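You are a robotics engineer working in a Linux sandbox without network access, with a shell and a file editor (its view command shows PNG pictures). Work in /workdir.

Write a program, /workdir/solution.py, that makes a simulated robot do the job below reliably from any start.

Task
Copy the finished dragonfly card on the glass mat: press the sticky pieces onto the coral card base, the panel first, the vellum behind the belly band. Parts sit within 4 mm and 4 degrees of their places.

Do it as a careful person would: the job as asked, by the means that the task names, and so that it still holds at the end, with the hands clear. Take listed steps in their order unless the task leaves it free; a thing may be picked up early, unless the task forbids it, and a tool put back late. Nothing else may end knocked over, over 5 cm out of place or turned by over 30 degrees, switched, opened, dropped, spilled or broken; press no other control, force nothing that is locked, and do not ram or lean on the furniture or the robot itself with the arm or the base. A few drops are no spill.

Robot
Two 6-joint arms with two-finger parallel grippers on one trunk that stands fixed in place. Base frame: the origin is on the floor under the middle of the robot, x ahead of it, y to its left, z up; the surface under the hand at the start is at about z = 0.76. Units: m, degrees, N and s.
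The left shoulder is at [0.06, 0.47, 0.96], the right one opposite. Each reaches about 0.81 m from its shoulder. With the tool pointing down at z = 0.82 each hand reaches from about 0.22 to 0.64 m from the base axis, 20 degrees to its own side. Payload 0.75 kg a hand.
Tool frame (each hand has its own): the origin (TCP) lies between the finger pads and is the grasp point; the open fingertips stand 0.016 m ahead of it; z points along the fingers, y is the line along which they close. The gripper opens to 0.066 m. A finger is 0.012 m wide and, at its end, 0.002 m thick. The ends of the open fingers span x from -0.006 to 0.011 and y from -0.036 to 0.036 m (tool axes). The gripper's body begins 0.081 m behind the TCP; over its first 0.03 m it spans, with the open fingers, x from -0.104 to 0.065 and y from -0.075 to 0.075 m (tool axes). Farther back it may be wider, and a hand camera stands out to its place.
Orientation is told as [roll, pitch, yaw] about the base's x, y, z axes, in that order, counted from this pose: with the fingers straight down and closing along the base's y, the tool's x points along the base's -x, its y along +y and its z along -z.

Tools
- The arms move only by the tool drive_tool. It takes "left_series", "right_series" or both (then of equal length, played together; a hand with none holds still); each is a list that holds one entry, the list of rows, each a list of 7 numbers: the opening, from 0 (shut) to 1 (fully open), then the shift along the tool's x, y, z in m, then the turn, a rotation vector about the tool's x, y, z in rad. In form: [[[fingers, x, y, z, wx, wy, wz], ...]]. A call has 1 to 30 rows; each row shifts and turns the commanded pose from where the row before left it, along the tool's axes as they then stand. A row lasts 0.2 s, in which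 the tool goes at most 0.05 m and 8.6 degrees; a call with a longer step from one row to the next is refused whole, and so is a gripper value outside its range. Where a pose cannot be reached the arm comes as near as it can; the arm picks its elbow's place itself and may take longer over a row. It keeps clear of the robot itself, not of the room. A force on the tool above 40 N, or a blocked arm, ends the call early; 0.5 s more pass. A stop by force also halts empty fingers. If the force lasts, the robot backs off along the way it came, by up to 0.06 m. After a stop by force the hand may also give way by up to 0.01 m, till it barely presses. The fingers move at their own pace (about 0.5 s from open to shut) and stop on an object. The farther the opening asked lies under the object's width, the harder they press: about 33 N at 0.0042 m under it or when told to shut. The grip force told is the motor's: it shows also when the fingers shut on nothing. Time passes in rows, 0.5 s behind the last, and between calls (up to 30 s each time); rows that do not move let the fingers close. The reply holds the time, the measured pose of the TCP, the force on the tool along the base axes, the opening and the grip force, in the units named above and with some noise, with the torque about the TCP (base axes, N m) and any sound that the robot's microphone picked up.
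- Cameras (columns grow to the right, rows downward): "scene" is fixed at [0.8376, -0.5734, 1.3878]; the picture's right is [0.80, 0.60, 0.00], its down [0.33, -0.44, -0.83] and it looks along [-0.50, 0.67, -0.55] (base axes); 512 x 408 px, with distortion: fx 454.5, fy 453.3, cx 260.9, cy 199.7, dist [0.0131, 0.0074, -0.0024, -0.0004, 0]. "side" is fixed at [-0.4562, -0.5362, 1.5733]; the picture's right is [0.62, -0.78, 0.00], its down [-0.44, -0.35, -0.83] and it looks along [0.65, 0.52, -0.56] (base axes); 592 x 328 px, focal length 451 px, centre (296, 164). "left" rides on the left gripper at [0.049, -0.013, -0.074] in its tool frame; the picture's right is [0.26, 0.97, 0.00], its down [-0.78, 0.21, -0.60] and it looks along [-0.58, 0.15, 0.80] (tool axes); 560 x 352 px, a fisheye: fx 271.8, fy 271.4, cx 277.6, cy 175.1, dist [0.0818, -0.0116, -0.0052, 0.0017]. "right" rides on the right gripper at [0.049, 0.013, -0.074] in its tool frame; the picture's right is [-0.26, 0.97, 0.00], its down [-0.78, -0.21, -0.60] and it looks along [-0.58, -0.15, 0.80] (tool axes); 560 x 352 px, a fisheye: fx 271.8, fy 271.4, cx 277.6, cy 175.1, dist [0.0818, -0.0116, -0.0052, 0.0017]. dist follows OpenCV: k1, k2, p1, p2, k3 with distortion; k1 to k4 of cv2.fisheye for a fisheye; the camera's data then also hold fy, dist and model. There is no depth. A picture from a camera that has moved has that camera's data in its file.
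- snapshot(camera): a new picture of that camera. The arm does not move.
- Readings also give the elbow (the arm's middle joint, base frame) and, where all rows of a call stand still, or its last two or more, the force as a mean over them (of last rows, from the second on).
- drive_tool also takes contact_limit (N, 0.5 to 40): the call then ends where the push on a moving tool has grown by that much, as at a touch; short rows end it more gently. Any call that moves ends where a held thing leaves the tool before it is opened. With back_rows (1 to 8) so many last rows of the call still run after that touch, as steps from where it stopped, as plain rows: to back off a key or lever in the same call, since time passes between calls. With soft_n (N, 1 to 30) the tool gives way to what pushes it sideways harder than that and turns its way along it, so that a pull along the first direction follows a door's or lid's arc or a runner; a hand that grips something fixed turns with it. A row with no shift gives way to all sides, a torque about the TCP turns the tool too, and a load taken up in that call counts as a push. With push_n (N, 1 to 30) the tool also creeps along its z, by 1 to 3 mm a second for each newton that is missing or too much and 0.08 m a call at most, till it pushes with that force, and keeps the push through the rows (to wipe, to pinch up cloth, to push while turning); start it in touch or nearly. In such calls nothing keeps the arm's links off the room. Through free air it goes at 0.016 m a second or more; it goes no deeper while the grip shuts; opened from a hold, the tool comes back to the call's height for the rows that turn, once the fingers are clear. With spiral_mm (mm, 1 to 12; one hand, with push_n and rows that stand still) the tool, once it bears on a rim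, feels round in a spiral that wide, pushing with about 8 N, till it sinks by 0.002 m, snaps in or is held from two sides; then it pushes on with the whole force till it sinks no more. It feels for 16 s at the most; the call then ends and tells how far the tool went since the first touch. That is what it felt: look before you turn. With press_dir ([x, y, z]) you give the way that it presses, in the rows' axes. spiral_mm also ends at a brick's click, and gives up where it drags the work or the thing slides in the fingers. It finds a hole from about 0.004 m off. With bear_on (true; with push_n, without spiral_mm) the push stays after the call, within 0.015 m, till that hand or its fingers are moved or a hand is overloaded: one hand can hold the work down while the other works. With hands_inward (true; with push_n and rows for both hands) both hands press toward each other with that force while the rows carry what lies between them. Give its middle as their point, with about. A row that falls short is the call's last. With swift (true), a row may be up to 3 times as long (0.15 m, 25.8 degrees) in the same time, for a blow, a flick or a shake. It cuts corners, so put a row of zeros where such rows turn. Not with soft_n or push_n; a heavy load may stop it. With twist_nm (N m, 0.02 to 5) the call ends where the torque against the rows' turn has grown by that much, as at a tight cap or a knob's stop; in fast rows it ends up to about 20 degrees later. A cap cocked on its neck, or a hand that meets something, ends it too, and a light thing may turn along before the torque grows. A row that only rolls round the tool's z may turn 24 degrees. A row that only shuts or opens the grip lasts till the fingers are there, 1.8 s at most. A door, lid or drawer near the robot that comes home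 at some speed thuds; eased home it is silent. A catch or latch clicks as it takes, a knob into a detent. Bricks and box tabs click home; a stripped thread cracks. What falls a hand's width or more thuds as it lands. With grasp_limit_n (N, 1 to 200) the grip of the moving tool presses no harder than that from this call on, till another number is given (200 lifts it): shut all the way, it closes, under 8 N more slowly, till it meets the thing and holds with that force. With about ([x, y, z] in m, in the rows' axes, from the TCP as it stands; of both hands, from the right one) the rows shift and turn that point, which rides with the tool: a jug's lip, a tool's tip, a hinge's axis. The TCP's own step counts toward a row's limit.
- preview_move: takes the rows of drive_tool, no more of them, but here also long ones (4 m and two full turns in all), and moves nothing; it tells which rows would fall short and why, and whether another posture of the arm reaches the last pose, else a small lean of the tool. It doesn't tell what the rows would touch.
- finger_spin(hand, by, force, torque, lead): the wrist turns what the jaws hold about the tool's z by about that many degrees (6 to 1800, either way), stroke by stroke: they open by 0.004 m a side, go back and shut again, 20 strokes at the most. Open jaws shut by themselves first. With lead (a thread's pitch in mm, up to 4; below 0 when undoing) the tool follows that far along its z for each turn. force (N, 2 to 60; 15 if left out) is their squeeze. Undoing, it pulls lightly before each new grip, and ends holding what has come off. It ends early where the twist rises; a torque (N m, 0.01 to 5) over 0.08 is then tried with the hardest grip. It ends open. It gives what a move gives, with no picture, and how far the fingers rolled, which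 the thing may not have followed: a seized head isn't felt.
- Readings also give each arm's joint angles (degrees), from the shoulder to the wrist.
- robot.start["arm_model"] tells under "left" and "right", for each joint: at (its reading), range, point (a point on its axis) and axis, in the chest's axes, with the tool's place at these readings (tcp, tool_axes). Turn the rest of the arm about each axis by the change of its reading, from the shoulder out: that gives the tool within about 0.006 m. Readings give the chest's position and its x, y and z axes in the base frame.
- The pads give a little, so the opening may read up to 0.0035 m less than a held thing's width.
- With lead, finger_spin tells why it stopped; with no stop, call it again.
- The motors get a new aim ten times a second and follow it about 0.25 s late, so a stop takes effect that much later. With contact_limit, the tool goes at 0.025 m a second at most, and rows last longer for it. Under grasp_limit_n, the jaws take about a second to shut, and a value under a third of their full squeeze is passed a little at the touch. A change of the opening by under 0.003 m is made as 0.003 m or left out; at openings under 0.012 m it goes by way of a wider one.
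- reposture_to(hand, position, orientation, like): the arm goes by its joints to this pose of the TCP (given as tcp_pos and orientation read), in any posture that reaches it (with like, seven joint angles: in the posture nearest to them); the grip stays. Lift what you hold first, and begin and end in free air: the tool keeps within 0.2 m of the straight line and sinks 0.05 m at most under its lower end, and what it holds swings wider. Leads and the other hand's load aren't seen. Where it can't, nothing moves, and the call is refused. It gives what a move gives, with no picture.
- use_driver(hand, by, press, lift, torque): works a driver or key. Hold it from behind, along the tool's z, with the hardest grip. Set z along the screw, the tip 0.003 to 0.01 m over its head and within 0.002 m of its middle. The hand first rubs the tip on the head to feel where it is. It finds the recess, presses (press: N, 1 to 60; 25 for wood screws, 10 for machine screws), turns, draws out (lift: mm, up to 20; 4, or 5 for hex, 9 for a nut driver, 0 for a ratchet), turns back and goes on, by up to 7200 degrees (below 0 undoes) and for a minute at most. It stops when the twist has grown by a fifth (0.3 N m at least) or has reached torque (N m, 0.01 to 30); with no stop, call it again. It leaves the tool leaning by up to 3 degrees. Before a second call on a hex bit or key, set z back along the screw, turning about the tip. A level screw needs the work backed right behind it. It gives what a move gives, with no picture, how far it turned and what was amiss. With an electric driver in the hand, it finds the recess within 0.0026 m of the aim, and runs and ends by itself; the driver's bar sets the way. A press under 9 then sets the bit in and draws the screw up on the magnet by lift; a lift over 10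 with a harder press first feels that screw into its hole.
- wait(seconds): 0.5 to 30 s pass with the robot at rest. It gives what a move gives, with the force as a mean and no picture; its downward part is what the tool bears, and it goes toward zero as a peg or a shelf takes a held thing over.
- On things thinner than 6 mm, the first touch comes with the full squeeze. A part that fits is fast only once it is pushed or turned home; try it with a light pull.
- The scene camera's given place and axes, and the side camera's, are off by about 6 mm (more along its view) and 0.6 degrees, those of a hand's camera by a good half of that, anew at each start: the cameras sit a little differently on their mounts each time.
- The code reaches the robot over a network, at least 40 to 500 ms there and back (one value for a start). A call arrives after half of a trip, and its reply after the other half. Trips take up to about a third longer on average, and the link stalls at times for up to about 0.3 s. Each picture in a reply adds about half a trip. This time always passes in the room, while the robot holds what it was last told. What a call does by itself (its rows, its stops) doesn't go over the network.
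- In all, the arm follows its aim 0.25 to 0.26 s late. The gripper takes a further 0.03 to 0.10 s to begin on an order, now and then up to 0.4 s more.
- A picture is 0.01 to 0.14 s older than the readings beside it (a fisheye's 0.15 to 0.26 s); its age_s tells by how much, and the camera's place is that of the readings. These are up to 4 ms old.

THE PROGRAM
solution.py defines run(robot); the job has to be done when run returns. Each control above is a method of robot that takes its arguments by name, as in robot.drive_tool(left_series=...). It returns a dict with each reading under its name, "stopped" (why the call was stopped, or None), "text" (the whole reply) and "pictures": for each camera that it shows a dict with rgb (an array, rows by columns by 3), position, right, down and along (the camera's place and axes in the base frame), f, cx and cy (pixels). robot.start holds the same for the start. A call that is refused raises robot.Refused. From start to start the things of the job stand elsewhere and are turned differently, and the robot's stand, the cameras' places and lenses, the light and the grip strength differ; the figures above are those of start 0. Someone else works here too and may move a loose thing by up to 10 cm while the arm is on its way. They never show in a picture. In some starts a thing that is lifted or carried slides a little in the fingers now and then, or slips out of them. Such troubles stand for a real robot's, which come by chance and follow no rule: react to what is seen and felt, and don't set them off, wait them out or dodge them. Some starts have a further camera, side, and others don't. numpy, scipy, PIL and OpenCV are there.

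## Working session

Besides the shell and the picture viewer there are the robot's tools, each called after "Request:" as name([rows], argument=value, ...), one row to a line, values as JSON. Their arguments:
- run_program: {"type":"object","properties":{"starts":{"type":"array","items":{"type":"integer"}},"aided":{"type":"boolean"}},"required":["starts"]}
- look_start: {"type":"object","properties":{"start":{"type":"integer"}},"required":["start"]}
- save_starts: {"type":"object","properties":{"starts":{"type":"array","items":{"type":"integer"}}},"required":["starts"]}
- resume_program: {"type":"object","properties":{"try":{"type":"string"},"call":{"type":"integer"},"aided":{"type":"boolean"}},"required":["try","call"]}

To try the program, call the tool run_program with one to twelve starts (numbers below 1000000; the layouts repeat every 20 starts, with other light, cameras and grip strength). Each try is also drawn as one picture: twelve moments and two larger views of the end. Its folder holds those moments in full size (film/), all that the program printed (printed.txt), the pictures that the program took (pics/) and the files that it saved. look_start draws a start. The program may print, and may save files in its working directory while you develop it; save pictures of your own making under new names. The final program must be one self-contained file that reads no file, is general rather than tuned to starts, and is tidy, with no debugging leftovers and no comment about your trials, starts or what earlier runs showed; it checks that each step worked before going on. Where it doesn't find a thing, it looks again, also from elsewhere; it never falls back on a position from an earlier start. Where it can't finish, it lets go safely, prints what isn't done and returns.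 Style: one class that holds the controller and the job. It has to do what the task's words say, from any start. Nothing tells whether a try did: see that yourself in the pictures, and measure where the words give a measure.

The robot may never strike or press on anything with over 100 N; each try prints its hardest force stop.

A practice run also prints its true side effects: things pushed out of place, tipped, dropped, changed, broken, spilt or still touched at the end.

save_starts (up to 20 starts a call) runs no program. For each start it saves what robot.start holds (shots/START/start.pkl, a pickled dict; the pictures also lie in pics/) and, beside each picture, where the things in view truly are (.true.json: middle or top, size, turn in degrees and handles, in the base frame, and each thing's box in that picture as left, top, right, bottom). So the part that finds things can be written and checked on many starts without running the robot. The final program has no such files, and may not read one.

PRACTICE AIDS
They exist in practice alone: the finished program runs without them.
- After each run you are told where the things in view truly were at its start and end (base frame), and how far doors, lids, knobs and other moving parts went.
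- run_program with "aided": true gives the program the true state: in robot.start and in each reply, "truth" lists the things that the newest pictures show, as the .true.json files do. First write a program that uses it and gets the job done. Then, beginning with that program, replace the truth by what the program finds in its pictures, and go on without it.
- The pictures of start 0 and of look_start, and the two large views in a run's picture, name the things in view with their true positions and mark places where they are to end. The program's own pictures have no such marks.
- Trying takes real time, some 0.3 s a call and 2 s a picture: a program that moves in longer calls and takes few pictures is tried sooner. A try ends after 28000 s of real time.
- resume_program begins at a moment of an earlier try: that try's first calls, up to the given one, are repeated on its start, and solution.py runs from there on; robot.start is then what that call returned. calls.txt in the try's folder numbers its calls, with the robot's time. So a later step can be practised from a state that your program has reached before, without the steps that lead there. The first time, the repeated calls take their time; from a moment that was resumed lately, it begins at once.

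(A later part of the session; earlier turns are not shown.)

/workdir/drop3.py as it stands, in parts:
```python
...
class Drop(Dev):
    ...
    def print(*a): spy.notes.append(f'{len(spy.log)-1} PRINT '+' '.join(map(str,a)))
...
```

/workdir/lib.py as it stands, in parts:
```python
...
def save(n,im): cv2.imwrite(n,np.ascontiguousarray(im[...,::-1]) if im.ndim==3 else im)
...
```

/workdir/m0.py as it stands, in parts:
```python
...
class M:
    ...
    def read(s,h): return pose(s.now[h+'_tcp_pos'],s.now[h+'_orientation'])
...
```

```bash
cd /workdir; sed -n 820,1216p job.py
```

```text
        for view, spot in self.lookouts('right', last_seen[1]):
            if (self.find_fallen(view, name, last_seen, (0.05, 0.025), 35 * DEG)
                    or self.find_fallen(view, name, spot, (0.12, 0.14), any_turn)):
                self.loosen(name, spread(2, 4, 15, 2))
                if self.look_at(name):
                    return
        raise RuntimeError(f'the {name} is not to be seen')

    def find_fallen(self, view, name, middle, span, swing):
        """Search for a fallen topper, which may lie high, on the card or on a post, or low."""
        planes = [level(*middle, height + self.things[name].thickness) for height in (POST_TOP, BOARD_TOP - 2 * MM)]
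        return self.discover(view, name, planes, span, swing, spread(3, 6, 6, 4))

    # ---------------------------------------------------------------- the panel

    @staticmethod
    def under_edge(panel, raised, pitch, opening, depth, hinge=PANEL_WIDTH):
        """The left hand with its lower finger under the panel's left edge, which is raised about a hinge line."""
        inward, upward = hinge * (1 - np.cos(raised)), hinge * np.sin(raised)
        edge = panel @ shift(x=inward - PANEL_WIDTH / 2, z=upward - PANEL_THICKNESS)
        return edge @ turn(z=-90 * DEG) @ turn(x=-90 * DEG - pitch) @ shift(-PAD_MIDDLE, -opening / 2, depth)

    @staticmethod
    def tipped(panel, raised, hinge=PANEL_WIDTH):
        line = shift(x=hinge - PANEL_WIDTH / 2, z=-PANEL_THICKNESS)
        return panel @ line @ turn(y=raised) @ inv(line)

    def see_panel(self, reach):
        view = self.snap('left')
        if not self.fit(view, self.things['panel'], reach):
            raise InterruptedError('the panel was not where it had been')
        if reach > 9:
            self.see_card(self.without(view, 'panel'), reach)
        return self.where('panel')

    def pick_panel(self):
        """Slip a finger under the edge that juts out from its board, tip the panel up and pinch it."""
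        opening, depth, hinge = 24 * MM, 10 * MM, PANEL_WIDTH - PANEL_OVERHANG
        self.open_wide('left')
        self.survey('left', 'panel', self.where('card')[1, 3] + 0.21, PANEL_TOP, 'card')
        self.line('left', self.where('panel') @ shift(0.06, 0, 0.14) @ leaning('left'))
        panel = self.see_panel(13)
        beside = shift(0, 0.02, 0.07) @ self.under_edge(panel, 0, 40 * DEG, opening, depth)
        self.glide('left', self.inverse('left', beside))
        panel = self.see_panel(9)
        self.set_grip('left', opening)
        self.line('left', self.under_edge(panel, 0, PANEL_TILT, opening - 10 * MM, -12 * MM))
        panel = self.see_panel(6)
        self.settle('left', self.under_edge(panel, 0, PANEL_TILT, opening - 6 * MM, -8 * MM))
        self.settle('left', self.under_edge(panel, 0, PANEL_TILT, opening - 4 * MM, depth))
        self.trace('left', [self.under_edge(panel, raised, PANEL_TILT, opening, depth, hinge)
                            for raised in eased(9) * 18 * DEG])
        self.pinch_panel(self.under_edge(panel, PANEL_TILT, PANEL_TILT, PANEL_THICKNESS, depth, hinge),
                         self.tipped(panel, PANEL_TILT, hinge), 30 * MM)
        self.things['panel'].taken_at = self.stance('left')[0]

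    def pinch_panel(self, pinch, panel, height):
        if self.set_grip('left', 0, 5) < 1 * MM:
            raise InterruptedError('the fingers missed the panel')
        self.put('panel', inv(pinch) @ panel, spread(3, 0.5, 1, 2), 'left')
        self.line('left', shift(z=height) @ pinch, 6 * MM)
        self.set_grip('left', 0, 15)

    def watch_panel(self):
        """See panel and card with the right hand's camera, which waits beside the card."""
        view = self.snap('right')
        return self.see(view, 'panel') and self.see_card(self.without(view, 'panel'), 4)

    def tilted_over_card(self, height):
        """The left hand with the panel's right edge so high over its place, allowing for its slide on the way down."""
        goal = self.tipped(self.place_of('panel') @ self.allowance, PANEL_TILT)
        return shift(z=height) @ goal @ inv(self.things['panel'].pose)

    def aim_panel(self):
        """Bring the panel close over its place, as the right hand's camera sees it."""
        panel = self.things['panel']
        self.line('right', self.where('card') @ shift(0.09, 0, 0.14) @ leaning('right', 52 * DEG))
        if not self.see_card(self.without(self.snap('right'), 'panel'), 9):
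            self.line('left', shift(z=panel.taken_at[2, 3] - self.stance('left')[0][2, 3]) @ self.stance('left')[0])
            self.line('left', panel.taken_at)
            self.find_card()
            raise InterruptedError('the card was not where it had been')
        self.line('left', self.tilted_over_card(max(8 * MM, gap(self.tilted_over_card(0), self.stance('left')[0])[2])))
        self.line('left', self.tilted_over_card(8 * MM))
        for _ in range(2):
            seen = self.watch_panel()
            self.settle('left', self.tilted_over_card(5 * MM))
        if not seen:
            raise InterruptedError('panel and card were not seen together')

    def lay_panel(self, within=None):
        """Set its right edge on the card and let it down on the lower finger; take it up again if it sits amiss."""
        opening, pitch = 20 * MM, 50 * DEG
        self.alight('left', self.tilted_over_card(0))
        aim, finger = self.place_of('panel') @ self.allowance, carry(inv(self.things['panel'].pose), [PAD_MIDDLE, 0, 0])
        flat, depth = aim @ shift(y=finger[1]), finger[0] + PANEL_WIDTH / 2
        low = np.arcsin((depth * np.sin(pitch) + 2 * MM) / PANEL_WIDTH)
        way = [self.under_edge(flat, PANEL_TILT + (low - PANEL_TILT) * part, PANEL_TILT + (pitch - PANEL_TILT) * part,
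                               opening, depth) for part in np.r_[0, eased(16)]]
        self.set_grip('left', opening)
        self.put('panel', self.tipped(aim, low), spread(2, 0.5, 0.4, 2))
        self.trace('left', way)
        if within and not (self.watch_panel() and self.in_place('panel', within)):
            miss = step_of(inv(self.laid_flat('panel')) @ self.place_of('panel'))
            self.allowance = self.allowance @ pose_of(0.7 * miss)
            self.trace('left', way[::-1])
            self.pinch_panel(self.under_edge(flat, PANEL_TILT, PANEL_TILT, PANEL_THICKNESS, depth),
                             self.tipped(aim, PANEL_TILT), 8 * MM)
            return
        self.set_grip('right', 0, GRIP_FORCE)
        self.touch(levelled(self.where('panel') @ shift(x=52 * MM)), 35 * DEG)
        with self.bearing_down('right', 2):
            self.line('left', shift(y=depth + 6 * MM) @ self.stance('left')[0], 2 * MM)
        self.put('panel', self.place_of('panel'), spread(2, 0.1, 0.05, 2))
        self.park('left')

    def attach_panel(self, within):
        """Do the next thing that the panel needs; true once it is pressed on and seen in its place."""
        if not self.things['panel'].holder:
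            if self.over_card('panel') and self.look_at('panel'):
                if not self.in_place('panel', TOLERANCE):
                    raise RuntimeError('the panel has stuck beside its place')
                self.press('panel')
                return self.look_at('panel') and self.in_place('panel', TOLERANCE)
            self.pick_panel()
        self.aim_panel()
        self.lay_panel(within - 0.5)
        return False

    # ---------------------------------------------------------------- the toppers

    def raised(self, name, pose, height, slant):
        """A hand's pose raised by so much; with a limp strip it goes aslant, so that the free end stays put."""
        along = levelled(self.where(name))[:3, 0] * (self.things[name].droop > 0)
        return shift(*-slant * height * along) @ shift(z=height) @ pose

    def ground_under(self, pose):
        for base, scale, height in (('card', PLATFORM_SCALE, CARD_TOP), ('board', 1, BOARD_TOP)):
            if np.all(np.abs((inv(self.where(base)) @ pose)[:2, 3]) < self.things[base].corners[0] * scale):
                return height
        return MAT_TOP

    def obstacles(self, name):
        """Points on what may stand in a fallen topper's way: posts, waiting toppers, platform and board."""
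        board, card = self.things['board'], self.things['card']
        points = [carry(board.pose, board.points), carry(card.pose, card.points * PLATFORM_SCALE)]
        square = board.points[::3] / [*(2 * board.corners[0]), 1]
        points += [carry(board.pose, square * [length, width, 0] + [x, y, 0])
                   for x, y, length, width in np.array(POSTS) * MM]
        points += [carry(board.pose @ other.seat, other.points) for other in self.things.values()
                   if other.width and other.taken_at is None and other.name != name]
        return np.vstack(points)

    def way_out(self, name):
        """The straight push that best brings a fallen topper to a free spot: its merit, start and length."""
        thing, points, pushes = self.things[name], self.obstacles(name), []
        body = levelled(thing.pose), np.abs(thing.corners).max(axis=0)
        jaws = levelled(thing.pose @ thing.grip), [10 * MM, thing.width / 2 + 10 * MM]

        def room(pose, half, way=(0, 0, 0)):
            return (np.abs(carry(inv(shift(*way) @ pose), points)[:, :2]) - half).max(axis=1).min()

        def ease(way):
            return min(room(*body, way), 4 * MM) + min(room(*jaws, way), 4 * MM)

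        for angle, aside in product(np.radians(range(0, 360, 15)), np.array([-3, 0, 3]) * MM):
            lane = body[0] @ turn(z=angle) @ shift(y=aside)
            outline = carry(inv(lane) @ thing.pose, thing.points)
            start = lane @ shift(x=outline[np.abs(outline[:, 1]) < 8 * MM, 0].min() - 9 * MM)
            scrape = -abs(self.ground_under(start) - self.ground_under(thing.pose))
            for length in np.arange(12, 61, 8) * MM:
                way = lane[:3, 0] * length
                scrape = min(scrape, room(*body, way) - min(room(*body), 0),
                             room(start @ shift(x=length / 2), [length / 2 + 10 * MM, 8 * MM]))
                pushes.append((ease(way) - ease((0, 0, 0)) + 3 * scrape - length / 20 - abs(aside) / 3, start, length))
        return max(pushes, key=lambda push: push[0])

    def shove(self, name):
        """Push a fallen topper away from what it leans on or what keeps the fingers off; false if nothing is gained."""
        thing = self.things[name]
        merit, start, length = self.way_out(name)
        floor, way = self.ground_under(thing.pose), start[:3, 0] * length
        if merit < 2 * MM or floor == CARD_TOP:
            return False
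        thing.tried = 'shove'
        goal = level(*start[:2, 3], floor) @ leaning('right', 0) @ shift(x=-PAD_MIDDLE)
        self.set_grip('right', 0, GRIP_FORCE)
        self.cross('right', shift(z=15 * MM) @ goal)
        if self.alight('right', shift(z=1 * MM) @ goal) < 2 * MM:
            first, stroke = self.stance('right')[0], way + unit(way) * 5 * MM
            path = [self.inverse('right', shift(*stroke * part + [0, 0, -1.5 * MM]) @ first) for part in eased(14)]
            self.follow('right', path, free=False)
            self.line('right', shift(*-unit(way) * 3 * MM + [0, 0, 3 * MM]) @ self.stance('right')[0], 2 * MM)
            self.put(name, shift(*way[:2], floor + thing.thickness - thing.pose[2, 3]) @ levelled(thing.pose),
                     spread(5, 3, 5, 5))
        self.rise('right', 25 * MM)
        return True

    def pick(self, name):
        """Take a topper by two edges, leaning the hand so that it also suits the topper's place."""
        thing = self.things[name]
        thing.tried, on_card = 'pick', self.over_card(name)
        on_post = not on_card and thing.pose[2, 3] - thing.thickness > POST_TOP - 2 * MM
        liked = 30 * DEG if on_post or on_card else 14 * DEG

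        def grip_at(lean, depth=0.0):
            grip = thing.pose @ thing.grip
            half_level = grip @ pose_of(step_of(inv(grip) @ levelled(grip)) / 2)
            return shift(z=-depth) @ half_level @ leaning('right', lean)

        def strain(lean):
            goals = [grip_at(lean), self.place_of(name) @ inv(thing.pose) @ grip_at(lean)]
            tilt = sum(norm(gap(self.nearest('right', goal), goal)[3:]) for goal in goals)
            scrape = sum(max(0, POST_TOP + 12 * MM - carry(goal, HOUSING)[:, 2].min()) for goal in goals)
            return tilt + abs(lean - liked) / 10 + scrape * DEG / MM

        lean = min(np.radians([14, 18, 22, 26, 30, 33, 36]), key=strain)
        self.set_grip('right', thing.width + (16 if on_post else 10) * MM)
        self.line('right', grip_at(lean, -12 * MM), 8 * MM)
        if not self.fit(self.snap('right'), thing):
            thing.astray = True
            raise InterruptedError(f'the {name} was not where it had been')
        goal = grip_at(lean, thing.depth if on_post else thing.thickness + 0.5 * MM)
        if self.alight('right', goal) > max(thing.thickness, 3 * MM):
            raise InterruptedError(f'the fingers were held up beside the {name}')
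        # A topper that one finger pushes aside, or that is caught by its top edge, falls off its post.
        if on_post and self.settle('right', goal, 1.7) > 2.5 * MM:
            raise InterruptedError(f'the fingers did not come to rest round the {name}')
        if not (on_post or on_card):
            self.bear_down('right', 1)
        if abs(self.set_grip('right', 0, GRIP_FORCE) - thing.width) > 2.5 * MM:
            raise InterruptedError(f'the fingers missed the {name}')
        # The jaws centre and square what they take, so only the rest of the hand's miss is kept.
        miss = step_of(inv(thing.pose @ thing.grip) @ self.stance('right')[0] @ inv(leaning('right', lean)))
        thing.taken_at, thing.astray, thing.tried = self.stance('right')[0], False, None
        self.put(name, inv(thing.grip @ pose_of(miss * [1, 0, 1, 1, 1, 0]) @ leaning('right', lean)),
                 spread(1, 0.5, 0.5, 1.5), 'right')
        self.set_grip('right', 0, HOLD_FORCE)
        if thing.droop:
            # The glue lets go of the post only to a slow peel.
            self.trace('right', [self.raised(name, thing.taken_at, z, 0.35) for z in np.linspace(0, 12 * MM, 36)])
        self.line('right', self.raised(name, thing.taken_at, 22 * MM + thing.droop + thing.depth / 2, 0.35), 3 * MM)
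        if self.lost(name):
            raise InterruptedError(f'the {name} did not come along')

    def release_pose(self, name):
        """The hand over a held topper's place, with topper and fingertips just clear of the card."""
        thing, place = self.things[name], self.place_of(name)
        pose = self.nearest('right', place @ inv(thing.pose))
        pose = shift(*gap(pose @ thing.pose, place)[:2]) @ pose
        tips = carry(pose, np.outer([-1, 1], [0, thing.width / 2 + 5 * MM, 0]))
        lowest = min(tips[:, 2].min() - 0.7 * MM, carry(pose @ thing.pose, thing.points)[:, 2].min() - thing.thickness)
        return shift(z=place[2, 3] - thing.thickness + 0.8 * MM - lowest) @ pose

    def hover(self, name, height, slant, pace):
        """Bring a held topper over its place and check on the card."""
        self.line('right', self.raised(name, self.release_pose(name), height, slant), pace)
        view = self.snap('right')
        if not self.see_card(view):
            self.find_card()
            raise InterruptedError('the card was not where it had been')
        return view

    def lay(self, name, within):
        """Look how the topper sits in the fingers, bring it down and let go, unless it has landed amiss."""
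        thing = self.things[name]
        self.see(self.hover(name, 22 * MM + thing.droop, 0.65, 12 * MM), name)
        if thing.droop:
            # The aim is settled before the hanging end comes down, since fine trims after that would drag it.
            self.hover(name, thing.droop, 0.3, 4 * MM)
            self.settle('right', self.raised(name, self.release_pose(name), thing.droop, 0.3))
            low = self.raised(name, self.release_pose(name), 4.5 * MM, 0.1)
            self.line('right', low, 3 * MM)
            self.settle('right', low, 2)
        else:
            self.see(self.hover(name, 9 * MM, 0, 4 * MM), name)
            self.alight('right', self.release_pose(name))
            if not self.in_place(name, within - 0.5):
                return self.rise('right', 15 * MM, 2 * MM)
        self.put(name, self.laid_flat(name), spread(1.5, 0.3, 0.5, 1.5))
        self.set_grip('right', thing.width + 8 * MM, HOLD_FORCE)
        self.rise('right', 15 * MM)

    def touch(self, spot, lean=30 * DEG):
        goal = spot @ leaning('right', lean)
        if self.stance('right')[0][2, 3] < goal[2, 3] + 6 * MM:
            self.rise('right', 10 * MM)
        self.line('right', shift(z=12 * MM) @ goal)
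        self.alight('right', shift(z=1 * MM) @ goal)

    def press(self, name):
        """Press with the shut fingertips, which must come to bear at the height of the part's top."""
        self.set_grip('right', 0, GRIP_FORCE)
        for spot in self.things[name].spots:
            spot = self.laid_flat(name) @ spot
            self.touch(spot)
            with self.bearing_down('right', PRESS_FORCE):
                self.now = self.robot.wait(seconds=1.5)
                sunk = spot[2, 3] - self.stance('right')[0][2, 3]
            if sunk > 3.5 * MM:
                raise InterruptedError(f'the fingertips did not bear on the {name}')

    def attach_topper(self, name, within):
        """Do the next thing that this topper needs; true once it is pressed on and seen in its place."""
        thing = self.things[name]
        if not thing.holder:
            self.find_topper(name)
            if self.in_place(name, TOLERANCE if thing.droop else within):
                self.press(name)
                return self.look_at(name) and self.in_place(name, TOLERANCE if thing.droop else LOOSEST)
            # A fallen topper is shoved if it leans steeply or has just eluded the fingers, but never twice running.
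            steep = thing.pose[2, 2] < np.cos(33 * DEG)
            awkward = thing.tried == 'pick' or steep and thing.tried != 'shove'
            if thing.astray and awkward and self.shove(name):
                return False
            self.pick(name)
        self.lay(name, within)
        return False

    # ---------------------------------------------------------------- the job

    def park(self, hand):
        side = 1 if hand == 'left' else -1
        self.line(hand, shift(0, side * 0.02, 0.08) @ self.stance(hand)[0])
        aside = level(0.38, self.where('card')[1, 3] + 0.04 + side * 0.24, PARKED)
        self.glide(hand, self.inverse(hand, aside @ leaning(hand)))

    def recover(self):
        """After a step that went wrong: note what has left the fingers, and draw empty hands back."""
        for name in self.held():
            thing = self.things[name]
            if self.lost(name):
                pose = levelled(self.where(name))
                self.put(name, shift(z=CARD_TOP + thing.thickness - pose[2, 3]) @ pose, spread(3, 5, 2, 3))
                thing.astray = True
        busy = [self.things[name].holder for name in self.held()]
        if 'right' not in busy:
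            self.set_grip('right', self.now['right_gripper_width'] + 8 * MM, HOLD_FORCE)
            self.rise('right', 25 * MM)
        if 'left' not in busy and self.stance('left')[0][2, 3] < LOOKOUT - 0.05:
            self.set_grip('left', 20 * MM)
            self.line('left', shift(y=25 * MM) @ self.stance('left')[0], 2 * MM)
            self.park('left')

    def attach(self, name):
        troubled = False
        for attempt in range(TRIES):
            within = min(TIGHTEST + 0.25 * max(0, attempt - 1), LOOSEST)
            try:
                if troubled:
                    self.recover()
                troubled = False
                if self.attach_panel(within) if name == 'panel' else self.attach_topper(name, within):
                    return
            except InterruptedError as trouble:
                print(f'Working on the {name}: {trouble}.')
                troubled = True
        raise RuntimeError(f'the {name} could not be brought to its place')

    def give_up(self):
        """Set down what is held, the panel on the card and a topper where it was taken, and let go."""
        self.recover()
        if self.things['panel'].holder:
            self.line('left', self.tilted_over_card(8 * MM))
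            self.lay_panel()
        for name in self.held():
            thing = self.things[name]
            above = shift(z=25 * MM + thing.droop) @ thing.taken_at
            self.rise('right', gap(self.stance('right')[0], above)[2])
            self.line('right', above)
            self.line('right', thing.taken_at, 3 * MM)
            self.put(name, self.where(name), spread(3, 3, 2, 3))
            self.recover()

    def work(self):
        to_do = list(PARTS)
        try:
            self.reposture('left', level(0.38, 0.3, PARKED) @ leaning('left'))
            self.reposture('right', level(0.39, -0.03, LOOKOUT) @ leaning('right'))
            self.find_card()
            while to_do:
                if to_do[0] == 'vellum':
                    self.find_board()
                self.attach(to_do[0])
                to_do.pop(0)
            stayed = self.look_at('panel') and self.in_place('panel', TOLERANCE)
            print('The card is finished.' if stayed else 'All is pressed on, but the panel is not seen in its place.')
        except (RuntimeError, InterruptedError, self.robot.Refused) as trouble:
            print(f'Stopped: {trouble}. Not done: {", ".join(to_do)}.')
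            with suppress(InterruptedError, self.robot.Refused):
                self.give_up()
        with suppress(InterruptedError, self.robot.Refused):
            self.park('right')


def run(robot):
    CardMaker(robot).work()
```

```bash
cd /workdir; ls runs/064_start129/pics | tail -8; ls runs/064_start129/film; ls runs/064_start129 | tail -12; tail -30 runs/064_start129/calls.txt | cut -c1-200
```

```text
473_right.json
473_right.png
487_right.json
487_right.png
504_right.json
504_right.png
506_right.json
506_right.png
00_0s.png
01_42s.png
02_71s.png
03_110s.png
04_157s.png
05_197s.png
06_287s.png
07_353s.png
08_490s.png
09_676s.png
10_752s.png
11_873s.png
o420_card.jpg
o422_butte.jpg
o422_card.jpg
o436_butte.jpg
o436_card.jpg
o452_butte.jpg
o452_card.jpg
o454_card.jpg
o454_panel.jpg
pics
printed.txt
solution.py
427 819.0 s drive_tool
428 820.5 s drive_tool
429 822.1 s drive_tool
430 823.7 s drive_tool
431 825.5 s drive_tool
432 827.5 s drive_tool
433 829.3 s drive_tool
434 831.3 s drive_tool
435 832.3 s drive_tool
436 832.4 s snapshot
437 837.0 s drive_tool
438 839.4 s drive_tool
439 842.2 s drive_tool
440 843.8 s drive_tool
441 845.4 s drive_tool
442 846.9 s drive_tool
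443 848.5 s drive_tool
444 850.3 s drive_tool
445 851.9 s drive_tool
446 853.7 s drive_tool
447 855.8 s wait
448 857.7 s drive_tool
449 859.7 s drive_tool
450 861.9 s drive_tool
451 863.9 s drive_tool
452 864.0 s snapshot
453 866.4 s drive_tool
454 866.5 s snapshot
455 869.3 s drive_tool
456 873.1 s drive_tool
```

```bash
cd /workdir; python3 -c "
from PIL import Image
d='runs/064_start129/'
ims=[Image.open(d+'pics/%s_right.png'%n).convert('RGB') for n in ('487','504','506')]+[Image.open(d+'film/11_873s.png').convert('RGB')]
W=Image.new('RGB',(1680,1056))
for i,im in enumerate(ims[:3]):
    W.paste(im.resize((840,528),Image.LANCZOS),((i%2)*840,(i//2)*528))
im=ims[3]; print(im.size)
W.paste(im.crop((170,160,340,267)).resize((840,528),Image.LANCZOS),(840,528))
W.save('v129.png')
"
```

```text
(640, 400)
```

View /workdir/v129.png

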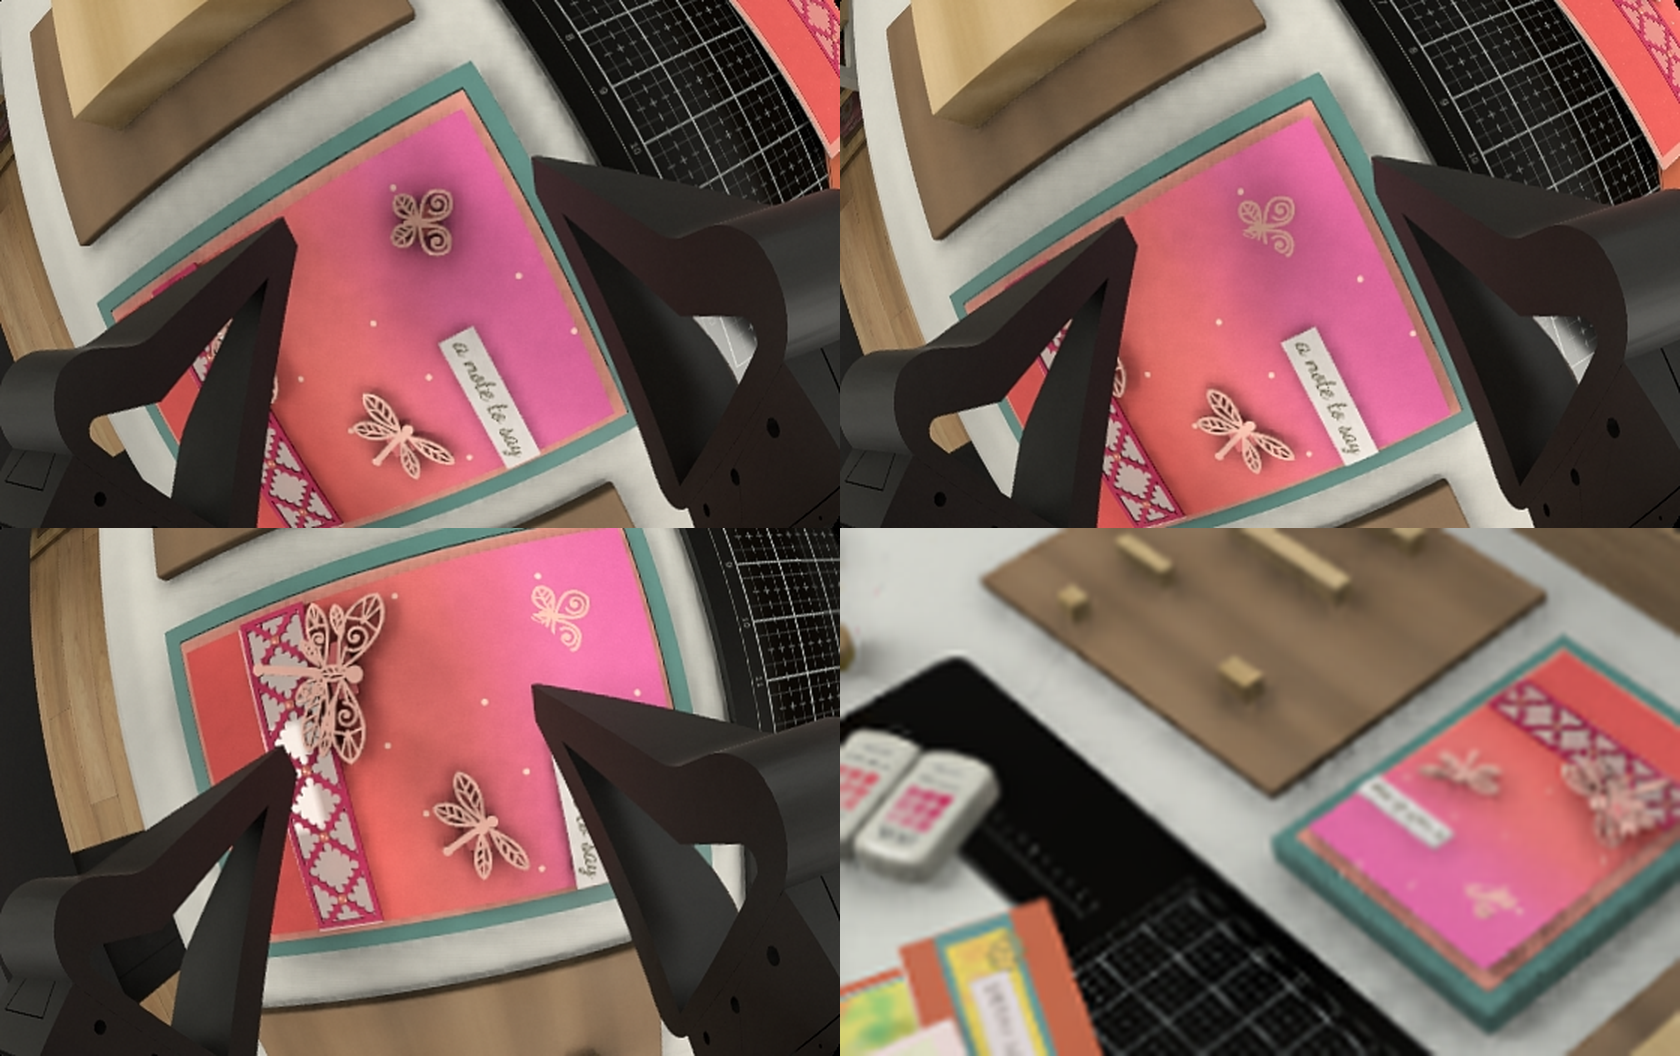

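```bash
cd /workdir; cat > t110.py <<'E'
import glob,re,sys,numpy as np,collections
rows=collections.defaultdict(list)
for f in sorted(glob.glob('runs/0[4-6]*/notes.txt')):
    name=None; al=None; last=None
    L=open(f).read().splitlines()
    for i,l in enumerate(L):
        m=re.match(r'\d+ press (.*) t=',l)
        if m: name=m.group(1)
        m=re.match(r'\d+\s+alight \d+ \[(.*?)\]',l)
        if m: al=[float(x) for x in m.group(1).split()]
        m=re.match(r'\d+\s+bear (\d+) \[(.*?)\] z (\S+) \[(.*?)\]',l)
        if m and name and m.group(1)=='8':
            post=None
            for l2 in L[i+1:i+8]:
                m2=re.match(r'\d+\s+fit r %s (\S+) (\S+) \[(.*?)\]'%name,l2)
                if m2: post=(m2.group(1),float(m2.group(2)));break
            rows[name].append((f.split('/')[1],al,[float(x) for x in m.group(2).split()],float(m.group(3)),[float(x) for x in m.group(4).split(',')],post))
for n,r in rows.items():
    z=np.array([x[3] for x in r]); dz=np.array([x[2][2]-x[1][2] for x in r])
    print(n,len(r),'z',np.percentile(z,[0,2,10,50,90,100]).round(1),'sink',np.percentile(dz,[0,2,10,50,90,100]).round(1))
for n in ('butterfly','small dragonfly','label','large dragonfly'):
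    print(n)
    for x in sorted(rows[n],key=lambda x:x[2][2]-x[1][2])[:12]: print('  ',*x)
E
python3 t110.py; cat spy.py | sed -n 1,200p | grep -n "bear" 
```

```text
panel 259 z [0.9 1.1 1.4 1.9 2.4 3.1] sink [-13.4  -6.1  -3.5  -1.    0.1   1.2]
vellum 395 z [1.7 2.2 2.3 2.8 3.2 3.8] sink [-14.   -5.3  -2.3  -0.6   0.3   0.8]
band 225 z [2.9 3.1 3.2 3.6 4.1 4.5] sink [-8.  -3.9 -1.8 -0.8 -0.3  0.3]
large dragonfly 74 z [5.9 6.  6.2 6.5 7.5 8.1] sink [-13.   -9.6  -2.9  -0.5   0.4   2.1]
label 66 z [3.4 3.7 3.8 4.3 4.8 5.1] sink [-10.7  -3.   -2.1  -0.9   0.1   1. ]
small dragonfly 60 z [5.2 5.2 5.7 6.1 6.6 6.9] sink [-5.  -3.7 -2.4 -1.  -0.1  0.1]
butterfly 59 z [4.3 5.1 5.3 6.  6.5 6.7] sink [-21.3 -12.8  -3.2  -1.1  -0.1   0.6]
butterfly
   052_start17 [2.9, 3.6, 10.4, 8.6, -8.0, 0.0] [-1.2, -3.7, -10.9, -1.9, -0.8, 0.8] 6.6 [-7.7, -7.51, 11.66] ('ok', 1.0)
   057_start47 [2.4, 2.7, 6.2, 5.9, -7.2, 0.5] [0.7, -2.7, -6.8, -1.6, -1.0, 0.5] 6.4 [-2.4, -1.19, 14.01] ('ok', 1.0)
   051_start5 [3.2, 2.4, 5.5, 8.5, -7.7, 0.3] [0.2, -2.6, -6.3, -1.1, -0.9, 0.6] 6.2 [-5.5, -4.15, 15.33] ('ok', 1.0)
   057_start49 [0.7, 1.8, 3.3, 8.6, -8.1, 0.3] [0.7, -1.4, -3.7, -0.9, -1.1, 0.6] 6.5 [10.18, 13.52, 15.93] ('ok', 0.99)
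   051_start2 [0.7, 0.3, 0.9, 0.2, -0.4, 0.4] [0.5, -1.0, -2.5, -1.0, -1.2, 0.9] 5.3 [-0.73, 1.9, 17.37] ('ok', 1.0)
   051_start6 [1.0, 0.0, 1.2, 7.8, -7.8, -0.5] [0.0, -0.8, -2.1, -0.9, -0.9, 0.7] 6.1 [-3.15, -1.87, 17.26] ('ok', 1.0)
   051_start9 [1.4, -0.1, 0.9, 8.1, -8.4, -0.5] [-1.1, -1.7, -2.3, -0.8, -1.0, 0.5] 5.6 [6.93, 9.36, 18.44] ('ok', 1.0)
   052_start19 [0.5, 0.7, 0.7, 6.9, -6.2, -0.2] [0.2, -0.5, -1.8, -0.8, -1.2, 0.5] 5.9 [5.97, 10.6, 12.82] ('ok', 1.0)
   057_start18 [2.5, -0.6, 0.6, 0.1, -0.7, 0.2] [0.7, -2.9, -1.9, -0.9, -1.2, 0.8] 5.7 [7.83, 9.62, 18.83] ('ok', 1.0)
   053_start15 [0.3, 0.1, 0.9, 7.9, -7.5, -0.2] [0.3, -0.5, -1.4, -0.9, -1.1, 0.7] 6.5 [0.08, 2.31, 16.51] ('ok', 1.0)
   064_start129 [-0.2, -1.8, -0.2, 8.1, -7.7, 0.2] [-0.0, -1.7, -2.5, -1.2, -1.1, 0.6] 4.3 [-5.11, -3.73, 16.15] ('ok', 0.71)
   053_start12 [0.4, -0.2, 0.1, -0.3, -0.3, 0.0] [0.4, -1.4, -1.9, -0.8, -1.0, 0.7] 5.3 [-4.94, -2.14, 18.73] ('ok', 1.0)
small dragonfly
   057_start49 [1.0, 2.3, 2.2, 0.5, -0.1, -0.1] [-0.2, -2.3, -2.8, -0.8, -1.1, 0.6] 6.4 [9.57, 12.95, 18.84] ('ok', 1.0)
   055_start29 [-0.6, -0.2, 1.4, -0.4, 0.2, 0.2] [0.0, -0.6, -2.3, -0.7, -0.9, 0.7] 6.1 [-0.13, 1.34, 19.22] ('ok', 0.98)
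   057_start47 [1.4, -0.1, 1.4, 0.1, -0.2, -0.3] [-0.2, -1.0, -2.2, -0.8, -0.8, 0.6] 6.2 [-0.52, 2.4, 19.3] ('ok', 0.98)
   051_start5 [-0.3, 1.2, 1.2, 0.0, 0.1, 0.3] [0.3, -0.7, -1.6, -1.0, -1.0, 0.9] 6.6 [-4.64, -2.82, 14.86] ('ok', 0.98)
   057_start29 [0.2, 1.4, 0.7, 0.1, 0.4, 0.2] [0.4, -1.5, -2.1, -0.7, -1.0, 0.6] 5.7 [8.01, 11.04, 18.53] ('ok', 1.0)
   050_start1 [0.1, -0.3, 0.7, -0.4, 0.3, -0.1] [0.4, -1.9, -1.8, -1.0, -1.1, 0.8] 5.9 [-2.28, -1.49, 18.3] ('ok', 0.99)
   051_start6 [0.6, 0.4, 0.8, 0.0, -0.1, -0.4] [-0.1, -1.0, -1.6, -0.7, -0.9, 0.5] 6.2 [1.78, 4.04, 18.81] ('ok', 0.99)
   051_start3 [1.2, -0.6, 0.5, -0.0, -0.4, -0.1] [-0.9, -1.6, -1.8, -0.7, -0.8, 0.9] 5.7 [5.14, 8.33, 19.93] ('ok', 0.98)
   060_start123 [-0.7, 0.8, 0.4, 0.1, 0.4, -0.0] [-0.4, -1.3, -1.7, -0.8, -0.7, 1.0] 5.7 [-4.15, -1.11, 18.48] ('ok', 1.0)
   060_start121 [0.2, 1.0, 0.5, 0.2, -0.0, -0.2] [-0.2, -0.5, -1.5, -0.7, -1.1, 0.8] 6.0 [-0.47, 2.03, 18.75] ('ok', 0.98)
   058_start54 [-1.1, 0.5, 0.1, 0.1, 0.4, -0.3] [-0.3, -0.9, -1.8, -0.7, -0.8, 1.1] 5.3 [-2.04, 0.15, 19.5] ('ok', 0.98)
   064_start130 [-0.0, -0.5, 0.3, -0.1, -0.1, 0.4] [-0.6, -0.9, -1.6, -0.7, -0.6, 0.9] 5.8 [1.05, 2.0, 20.26] ('ok', 1.0)
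label
   050_start1 [1.0, 1.4, 4.8, -0.2, -0.5, 0.6] [-1.3, -3.0, -5.9, -1.4, -1.0, 0.8] 4.4 [-6.2, -3.08, 14.46] ('ok', 1.0)
   060_start121 [0.3, 2.4, 0.9, 0.5, -0.6, 0.5] [-0.4, -0.9, -2.3, -1.0, -1.0, 0.9] 4.1 [-4.03, -1.37, 20.31] ('ok', 1.0)
   052_start17 [0.8, 0.7, 1.0, 0.3, 0.1, -0.2] [0.3, -1.0, -1.6, -0.7, -0.9, 0.4] 5.0 [2.29, 5.54, 20.58] ('ok', 1.0)
   057_start23 [3.5, -1.8, 0.4, -0.2, -0.2, -0.4] [0.2, -1.1, -1.8, -0.7, -0.9, 0.8] 4.1 [1.74, 4.56, 18.46] ('ok', 1.0)
   064_start128 [0.2, -1.1, 0.4, -0.3, -0.1, -0.0] [-0.5, -0.5, -1.8, -0.6, -0.7, 0.9] 4.1 [2.09, 3.98, 17.77] ('ok', 1.0)
   064_start129 [0.6, 0.0, 0.4, -0.2, 0.2, -0.6] [0.6, -0.9, -1.8, -0.9, -1.1, 0.7] 4.1 [0.91, 4.77, 17.82] ('ok', 1.0)
   057_start48 [0.4, -0.4, 0.4, 0.5, -0.2, 0.1] [-0.7, -0.9, -1.7, -1.1, -0.8, 1.3] 4.1 [-4.62, 0.45, 18.36] ('ok', 1.0)
   064_start124 [-1.0, -2.2, 0.3, -0.2, 0.5, 0.4] [-0.2, -1.3, -1.8, -1.0, -1.1, 0.9] 4.0 [6.98, 8.22, 21.07] ('ok', 1.0)
   064_start125 [-0.3, 0.1, 0.3, -0.2, 0.2, 0.6] [0.5, -1.0, -1.6, -0.6, -1.0, 0.5] 4.2 [9.21, 12.68, 19.07] ('ok', 1.0)
   060_start120 [-1.7, -1.6, 0.2, -0.2, 0.2, 0.6] [0.5, -0.7, -1.7, -1.2, -0.8, 0.8] 4.0 [-7.77, -6.21, 19.48] ('ok', 1.0)
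   051_start2 [0.3, -0.1, -0.2, -0.2, -0.0, -0.0] [0.1, -0.9, -1.9, -0.7, -0.9, 1.1] 3.4 [2.28, 4.16, 19.39] ('ok', 1.0)
   058_start50 [1.5, -1.5, 0.2, -0.3, -0.4, -0.4] [0.1, 0.1, -1.5, -0.9, -0.8, 1.3] 4.2 [-6.25, -1.48, 19.59] ('ok', 1.0)
large dragonfly
   057_start25 [1.2, 2.7, 6.6, 0.6, -0.3, 0.7] [0.3, -2.9, -6.4, -1.1, -0.8, 0.4] 8.0 [7.56, 13.87, 16.82] ('ok', 0.92)
   057_start49 [0.5, 1.9, 4.7, -0.0, -0.2, 0.4] [-0.1, -2.7, -5.9, -1.0, -0.7, 0.5] 6.5 [2.73, 7.07, 17.08] ('ok', 1.0)
   057_start47 [1.9, 1.9, 3.6, 0.5, -0.3, -0.0] [-0.9, -2.2, -4.8, -1.4, -0.9, 1.0] 6.6 [-6.27, -5.94, 16.45] ('ok', 0.97)
   042_start1 [0.1, 0.3, 2.9, -0.0, 0.2, 0.3] [-0.9, -2.3, -5.4, -1.0, -1.1, 0.6] 6.9 [-6.76, -8.33, 15.29] ('FAIL', 0.64)
   052_start17 [1.8, 0.9, 2.6, -0.0, -0.1, 0.2] [0.7, -1.3, -3.8, -0.7, -0.9, 0.5] 6.5 [0.85, 3.38, 19.63] ('ok', 1.0)
   050_start0 [0.9, 1.6, 2.9, 0.3, -0.3, 0.1] [0.3, -1.8, -2.8, -0.9, -1.0, 0.3] 7.9 [-6.07, -6.54, 16.98] ('ok', 0.96)
   055_start32 [1.3, -1.3, 1.6, -0.5, -0.0, 0.6] [-0.4, -1.7, -2.9, -1.0, -0.7, 0.8] 6.5 [-4.85, -3.6, 18.95] ('ok', 1.0)
   051_start2 [1.2, 0.5, 0.7, -0.0, -0.6, -0.1] [-0.4, -1.2, -2.2, -0.7, -0.7, 0.6] 6.2 [-2.06, -0.85, 18.78] ('ok', 0.98)
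   051_start3 [-1.8, 1.6, 0.7, -0.1, -0.2, 0.4] [-0.9, -0.4, -2.1, -0.7, -0.8, 0.8] 6.3 [-2.19, -2.44, 19.14] ('ok', 0.98)
   060_start112 [-0.5, -0.2, 0.5, 0.0, -0.3, 0.3] [-0.2, -1.9, -2.3, -0.8, -0.6, 0.8] 6.0 [-0.87, 0.11, 19.88] ('ok', 1.0)
   058_start63 [0.4, -0.5, 0.5, -0.6, -0.3, 0.5] [-1.1, -1.6, -2.0, -0.8, -0.8, 1.0] 6.3 [-1.13, 0.63, 16.84] ('ok', 1.0)
   060_start121 [1.4, -0.9, 0.5, -0.4, -0.3, -0.3] [-0.5, -1.6, -2.0, -0.7, -1.0, 0.8] 6.3 [6.68, 12.53, 21.18] ('ok', 1.0)
64:    def bearing_down(m,h,F):
66:        with super().bearing_down(h,F):
68:            m.say('  bear',F,fmt(mmdeg(gap(T,m.stance(h)[0]))),'z %.1f'%((m.stance(h)[0][2,3]-m.where('card')[2,3])/MM),m.now.get(h+'_mean force'))
```

```bash
cd /workdir; cat spy.py; cat mk.sh; ls *.py | tr '\n' ' '; grep -l "resume\|log.pkl" *.py | tr '\n' ' '
```

```text
# ======== development wrapper ========
import pickle, copy, traceback, glob, sys, time
T0=time.time(); LIMIT=60*60
np.set_printoptions(precision=2, suppress=True, linewidth=200)
TN={'card':'coral card base','board':'topper board','panel':'embossed coral panel','vellum':'vellum strip','band':'pearled belly band','label':'sentiment label','butterfly':'die-cut butterfly','small dragonfly':'small dragonfly','large dragonfly':'large dragonfly'}
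def show(T): return np.r_[T[:3,3]*1e3,Rotation.from_matrix(T[:3,:3]).as_euler('xyz',degrees=True)]
def mmdeg(g): return np.r_[g[:3]/MM,g[3:]/DEG]
def fmt(v,p=1): return '['+' '.join(f'{x:.{p}f}' for x in v)+']'
def overlay(m,view,things,k=1.5):
    im=cv2.resize(view.lens['rgb'],None,fx=k,fy=k,interpolation=cv2.INTER_CUBIC)
    for t in things:
        t=m.things[t] if isinstance(t,str) else t
        for u in m.project(view,carry(inv(m.camera(view))@m.seen_at(view,t),t.points)):
            cv2.circle(im,tuple(int(round(v*k+(k-1)/2)) for v in u),1,(0,255,0),-1)
    return im
def state(m): return dict(arms=copy.deepcopy({h:{k:v for k,v in vars(a).items() if k in('aim','grip','slack','slack_doubt','offsets','mount','aligned')} for h,a in m.arms.items()}),
    things=copy.deepcopy({n:{k:v for k,v in vars(t).items() if k not in('points','tangents','normals','corners','spots','seat','grip','place','name','width','depth','droop','thickness','colour','colours','reach','overlaps','sides')} for n,t in m.things.items()}),doubt=m.doubt.astype(np.float64))
class Spy:
    def __init__(s,robot): s.r=robot; s.start=robot.start; s.Refused=robot.Refused; s.log=[('start',{},robot.start,None)]; s.m=None; s.truth={}; s.notes=[]; s.note(robot.start)
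    def note(s,r):
        for t in r.get('truth') or []:
            o=s.truth.get(t['name']); s.truth[t['name']]=t
            if o and t['name'] in('topper board','card platform','panel board') and norm(np.subtract(o['centre'],t['centre']))>.004: s.say('TRUTH MOVED',t['name'],o['centre'],o['yaw'],t['centre'],t['yaw'],loud=True)
    def say(s,*a,loud=False):
        line=f'{len(s.log)-1} '+' '.join(str(x) for x in a); s.notes.append(line)
        if loud: print(line)
    def tr(s,n):
        t=s.truth.get(TN[n]); return t and f"T{t['centre']} {t['yaw']} t{t['tilt']}"
    def __getattr__(s,n):
        def call(**kw):
            if time.time()-T0>LIMIT: raise TimeoutError('real time')
            r=getattr(s.r,n)(**kw)
            st=state(s.m) if s.m else None
            if st and n!='snapshot' and len(s.log)%1: st['doubt']=None
            s.log.append((n,kw,r,st)); s.note(r)
            if r.get('stopped'): s.say('STOPPED',r['stopped'])
            return r
        return call
    def dump(s):
        pickle.dump(s.log,open('log.pkl','wb')); open('notes.txt','w').write('\n'.join(s.notes)+'\n')
class Dev(CardMaker):
    keep=True
    def say(m,*a,**k): m.robot.say(*a,**k)
    def support(m,edges,whole):
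        view,thing=m.cur,edges.thing
        m.last=CardMaker.support(edges,whole); m.shot=overlay(m,view,[thing]) if m.keep else None; m.lastpose=m.seen_at(view,thing); return m.last
    def fit(m,view,thing,*a,**k):
        m.cur=view; m.last=-1; m.lastpose=m.seen_at(view,thing); m.shot=view.lens['rgb']; before=m.seen_at(view,thing); ok=super().fit(view,thing,*a,**k); n=thing.name
        if not ok and len(a)>1 and a[1]>=.85: return ok
        m.say('  fit',view.hand[0],n,'ok' if ok else 'FAIL','%.2f'%m.last,fmt(show(m.lastpose)),'d',fmt(mmdeg(step_of(inv(before)@m.lastpose))),m.robot.tr(n) if n in TN else '')
        if m.keep: cv2.imwrite('o%03d_%s%s.jpg'%(len(m.robot.log)-1,n[:5].strip(),'' if ok else '_FAIL'),m.shot[...,::-1])
        return ok
    def alight(m,h,goal,**k):
        i=len(m.robot.log); r=super().alight(h,goal,**k); m.say('  alight',len(m.robot.log)-i,fmt(mmdeg(gap(goal,m.stance(h)[0]))),r); return r
    def settle(m,h,goal,*a):
        i=len(m.robot.log); r=super().settle(h,goal,*a); m.say('  settle',len(m.robot.log)-i,fmt(mmdeg(gap(goal,m.stance(h)[0]))),'%.1f'%(r/MM)); return r
    def in_place(m,n,within):
        ok=super().in_place(n,within); m.say(' in_place',n,ok,fmt(mmdeg(step_of(inv(m.place_of(n))@m.where(n))))); return ok
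    def set_grip(m,h,o,*a,**k):
        w=super().set_grip(h,o,*a,**k); m.say('  grip',h[0],'%.1f'%(o/MM),'->',w,m.now[h+'_grasp_force']); return w
    @contextmanager
    def bearing_down(m,h,F):
        T=m.stance(h)[0]
        with super().bearing_down(h,F):
            yield
            m.say('  bear',F,fmt(mmdeg(gap(T,m.stance(h)[0]))),'z %.1f'%((m.stance(h)[0][2,3]-m.where('card')[2,3])/MM),m.now.get(h+'_mean force'))
    def recover(m):
        m.say('RECOVER'); super().recover()
for _n in ('attach','peel','pick','lay','press','find_topper','survey','pick_panel','aim_panel','lay_panel','give_up','park'):
    def _w(n):
        def f(m,*a,**k): m.say(n,*[x for x in a if isinstance(x,str)],'t=%.0f'%m.now['time_s']); return getattr(CardMaker,n)(m,*a,**k)
        return f
    if hasattr(CardMaker,_n): setattr(Dev,_n,_w(_n))
def load(run):
    d=sorted(glob.glob(f'/workdir/runs/{run}*'))[0]; L=pickle.load(open(d+'/log.pkl','rb'))
    spy=Spy(SimpleNamespace(start=L[0][2],Refused=KeyError)); m=Dev(spy); m.keep=False; spy.m=m; return L,m
def restore(m,L,i,j=None):
    m.now=[r for n,k,r,s in L[:i+1] if 'left_tcp_pos' in r][-1]; st=copy.deepcopy(L[i if j is None else j][3])
    for h,a in m.arms.items(): vars(a).update(st['arms'][h])
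    for n,t in st['things'].items(): vars(m.things[n]).update({k:v for k,v in t.items() if k!='colour'})
    m.doubt=st['doubt']
    if L[i][0]=='snapshot' and L[i][1]['camera'] in HANDS:
        h=L[i][1]['camera']; return m.make_view(h,L[i][2]['pictures'][h])
def snaps(L): return [i for i,l in enumerate(L) if l[0]=='snapshot']
def resume(robot,run,i):
    L,m=load(run); spy=Spy(robot); spy.m=m; m.robot=spy; m.keep=True; restore(m,L,i+1 if i+1<len(L) else i); spy.log=L[:i+1]
    for h,a in m.arms.items(): a.aim,a.grip=L[i][3]['arms'][h]['aim'],L[i][3]['arms'][h]['grip']
    for l in L[:i+1]: spy.note(l[2])
    if 'left_tcp_pos' in robot.start: m.now=robot.start
    else: m.now=[r for n,k,r,s in L[:i+1] if 'left_tcp_pos' in r][-1]
    return spy,m
def verdict(spy):
    c=spy.truth.get(TN['card']); out=[]
    if not c: return ''
    C=shift(*c['centre'])@turn(z=c['yaw']*DEG)
    for n in PARTS:
        t=spy.truth.get(TN[n])
        if t: d=carry(inv(C),np.array(t['centre']))[:2]/MM-PARTS[n]['place'][:2]; out.append(f"{n[:5]}({d[0]:.0f},{d[1]:.0f},{t['yaw']-c['yaw']:.0f})")
    return ' '.join(out)
_print=print
def run(robot):
    global print
    spy=Spy(robot); m=Dev(spy); spy.m=m
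    def print(*a): 'TRUTH' in str(a) or spy.notes.append(f'{len(spy.log)-1} PRINT '+' '.join(map(str,a))); _print(len(spy.log)-1,*a)
    try: m.work()
    except TimeoutError: _print('CUT OFF BY MY TIME GUARD')
    finally: spy.dump(); _print(len(spy.log),'calls',m.now['time_s'],'s',verdict(spy))
#!/bin/bash
# mk.sh addon 'extra python'
cat job.py spy.py $1 > solution.py; echo "$2" >> solution.py; python -c "import solution"
core.py crop.py dev.py dev5.py dev_head.py drop.py drop2.py drop3.py dump.py dump2.py e1.py e10.py e11.py e12.py e13.py e14.py e15.py e16.py e17.py e18.py e19.py e2.py e20.py e21.py e22.py e23.py e24.py e25.py e26.py e27.py e28.py e29.py e3.py e30.py e31.py e32.py e33.py e34.py e35.py e4.py e5.py e6.py e7.py e8.py e9.py fit.py job.py job_v1.py job_v10.py job_v11.py job_v12.py job_v13.py job_v14.py job_v2.py job_v3.py job_v4.py job_v5.py job_v6.py job_v7.py job_v8.py job_v9.py kin.py lay.py lib.py m0.py notes_of.py rep.py rt.py sheet.py solution.py spy.py summ.py t1.py t10.py t100.py t101.py t102.py t103.py t104.py t105.py t106.py t11.py t110.py t12.py t13.py t14.py t15.py t16.py t17.py t18.py t19.py t2.py t20.py t21.py t22.py t23.py t24.py t3.py t30.py t31.py t4.py t40.py t41.py t42.py t43.py t44.py t45.py t46.py t47.py t48.py t49.py t5.py t50.py t51.py t52.py t53.py t6.py t60.py t61.py t62.py t63.py t64.py t65.py t66.py t67.py t7.py t70.py t71.py t72.py t73.py t74.py t75.py t76.py t77.py t78.py t79.py t8.py t80.py t81.py t82.py t83.py t84.py t85.py t86.py t87.py t88.py t89.py t9.py t90.py t91.py t92.py t93.py t94.py t95.py t96.py t97.py t98.py t99.py dev.py dev5.py dev_head.py e15.py e17.py e18.py e19.py e20.py e21.py e22.py e23.py e24.py e28.py e30.py e31.py e32.py e33.py lib.py m0.py solution.py spy.py t1.py t100.py t101.py t104.py t11.py t2.py t3.py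 t5.py t52.py t61.py t62.py t63.py t7.py t71.py t72.py t73.py t76.py t80.py t82.py 
```

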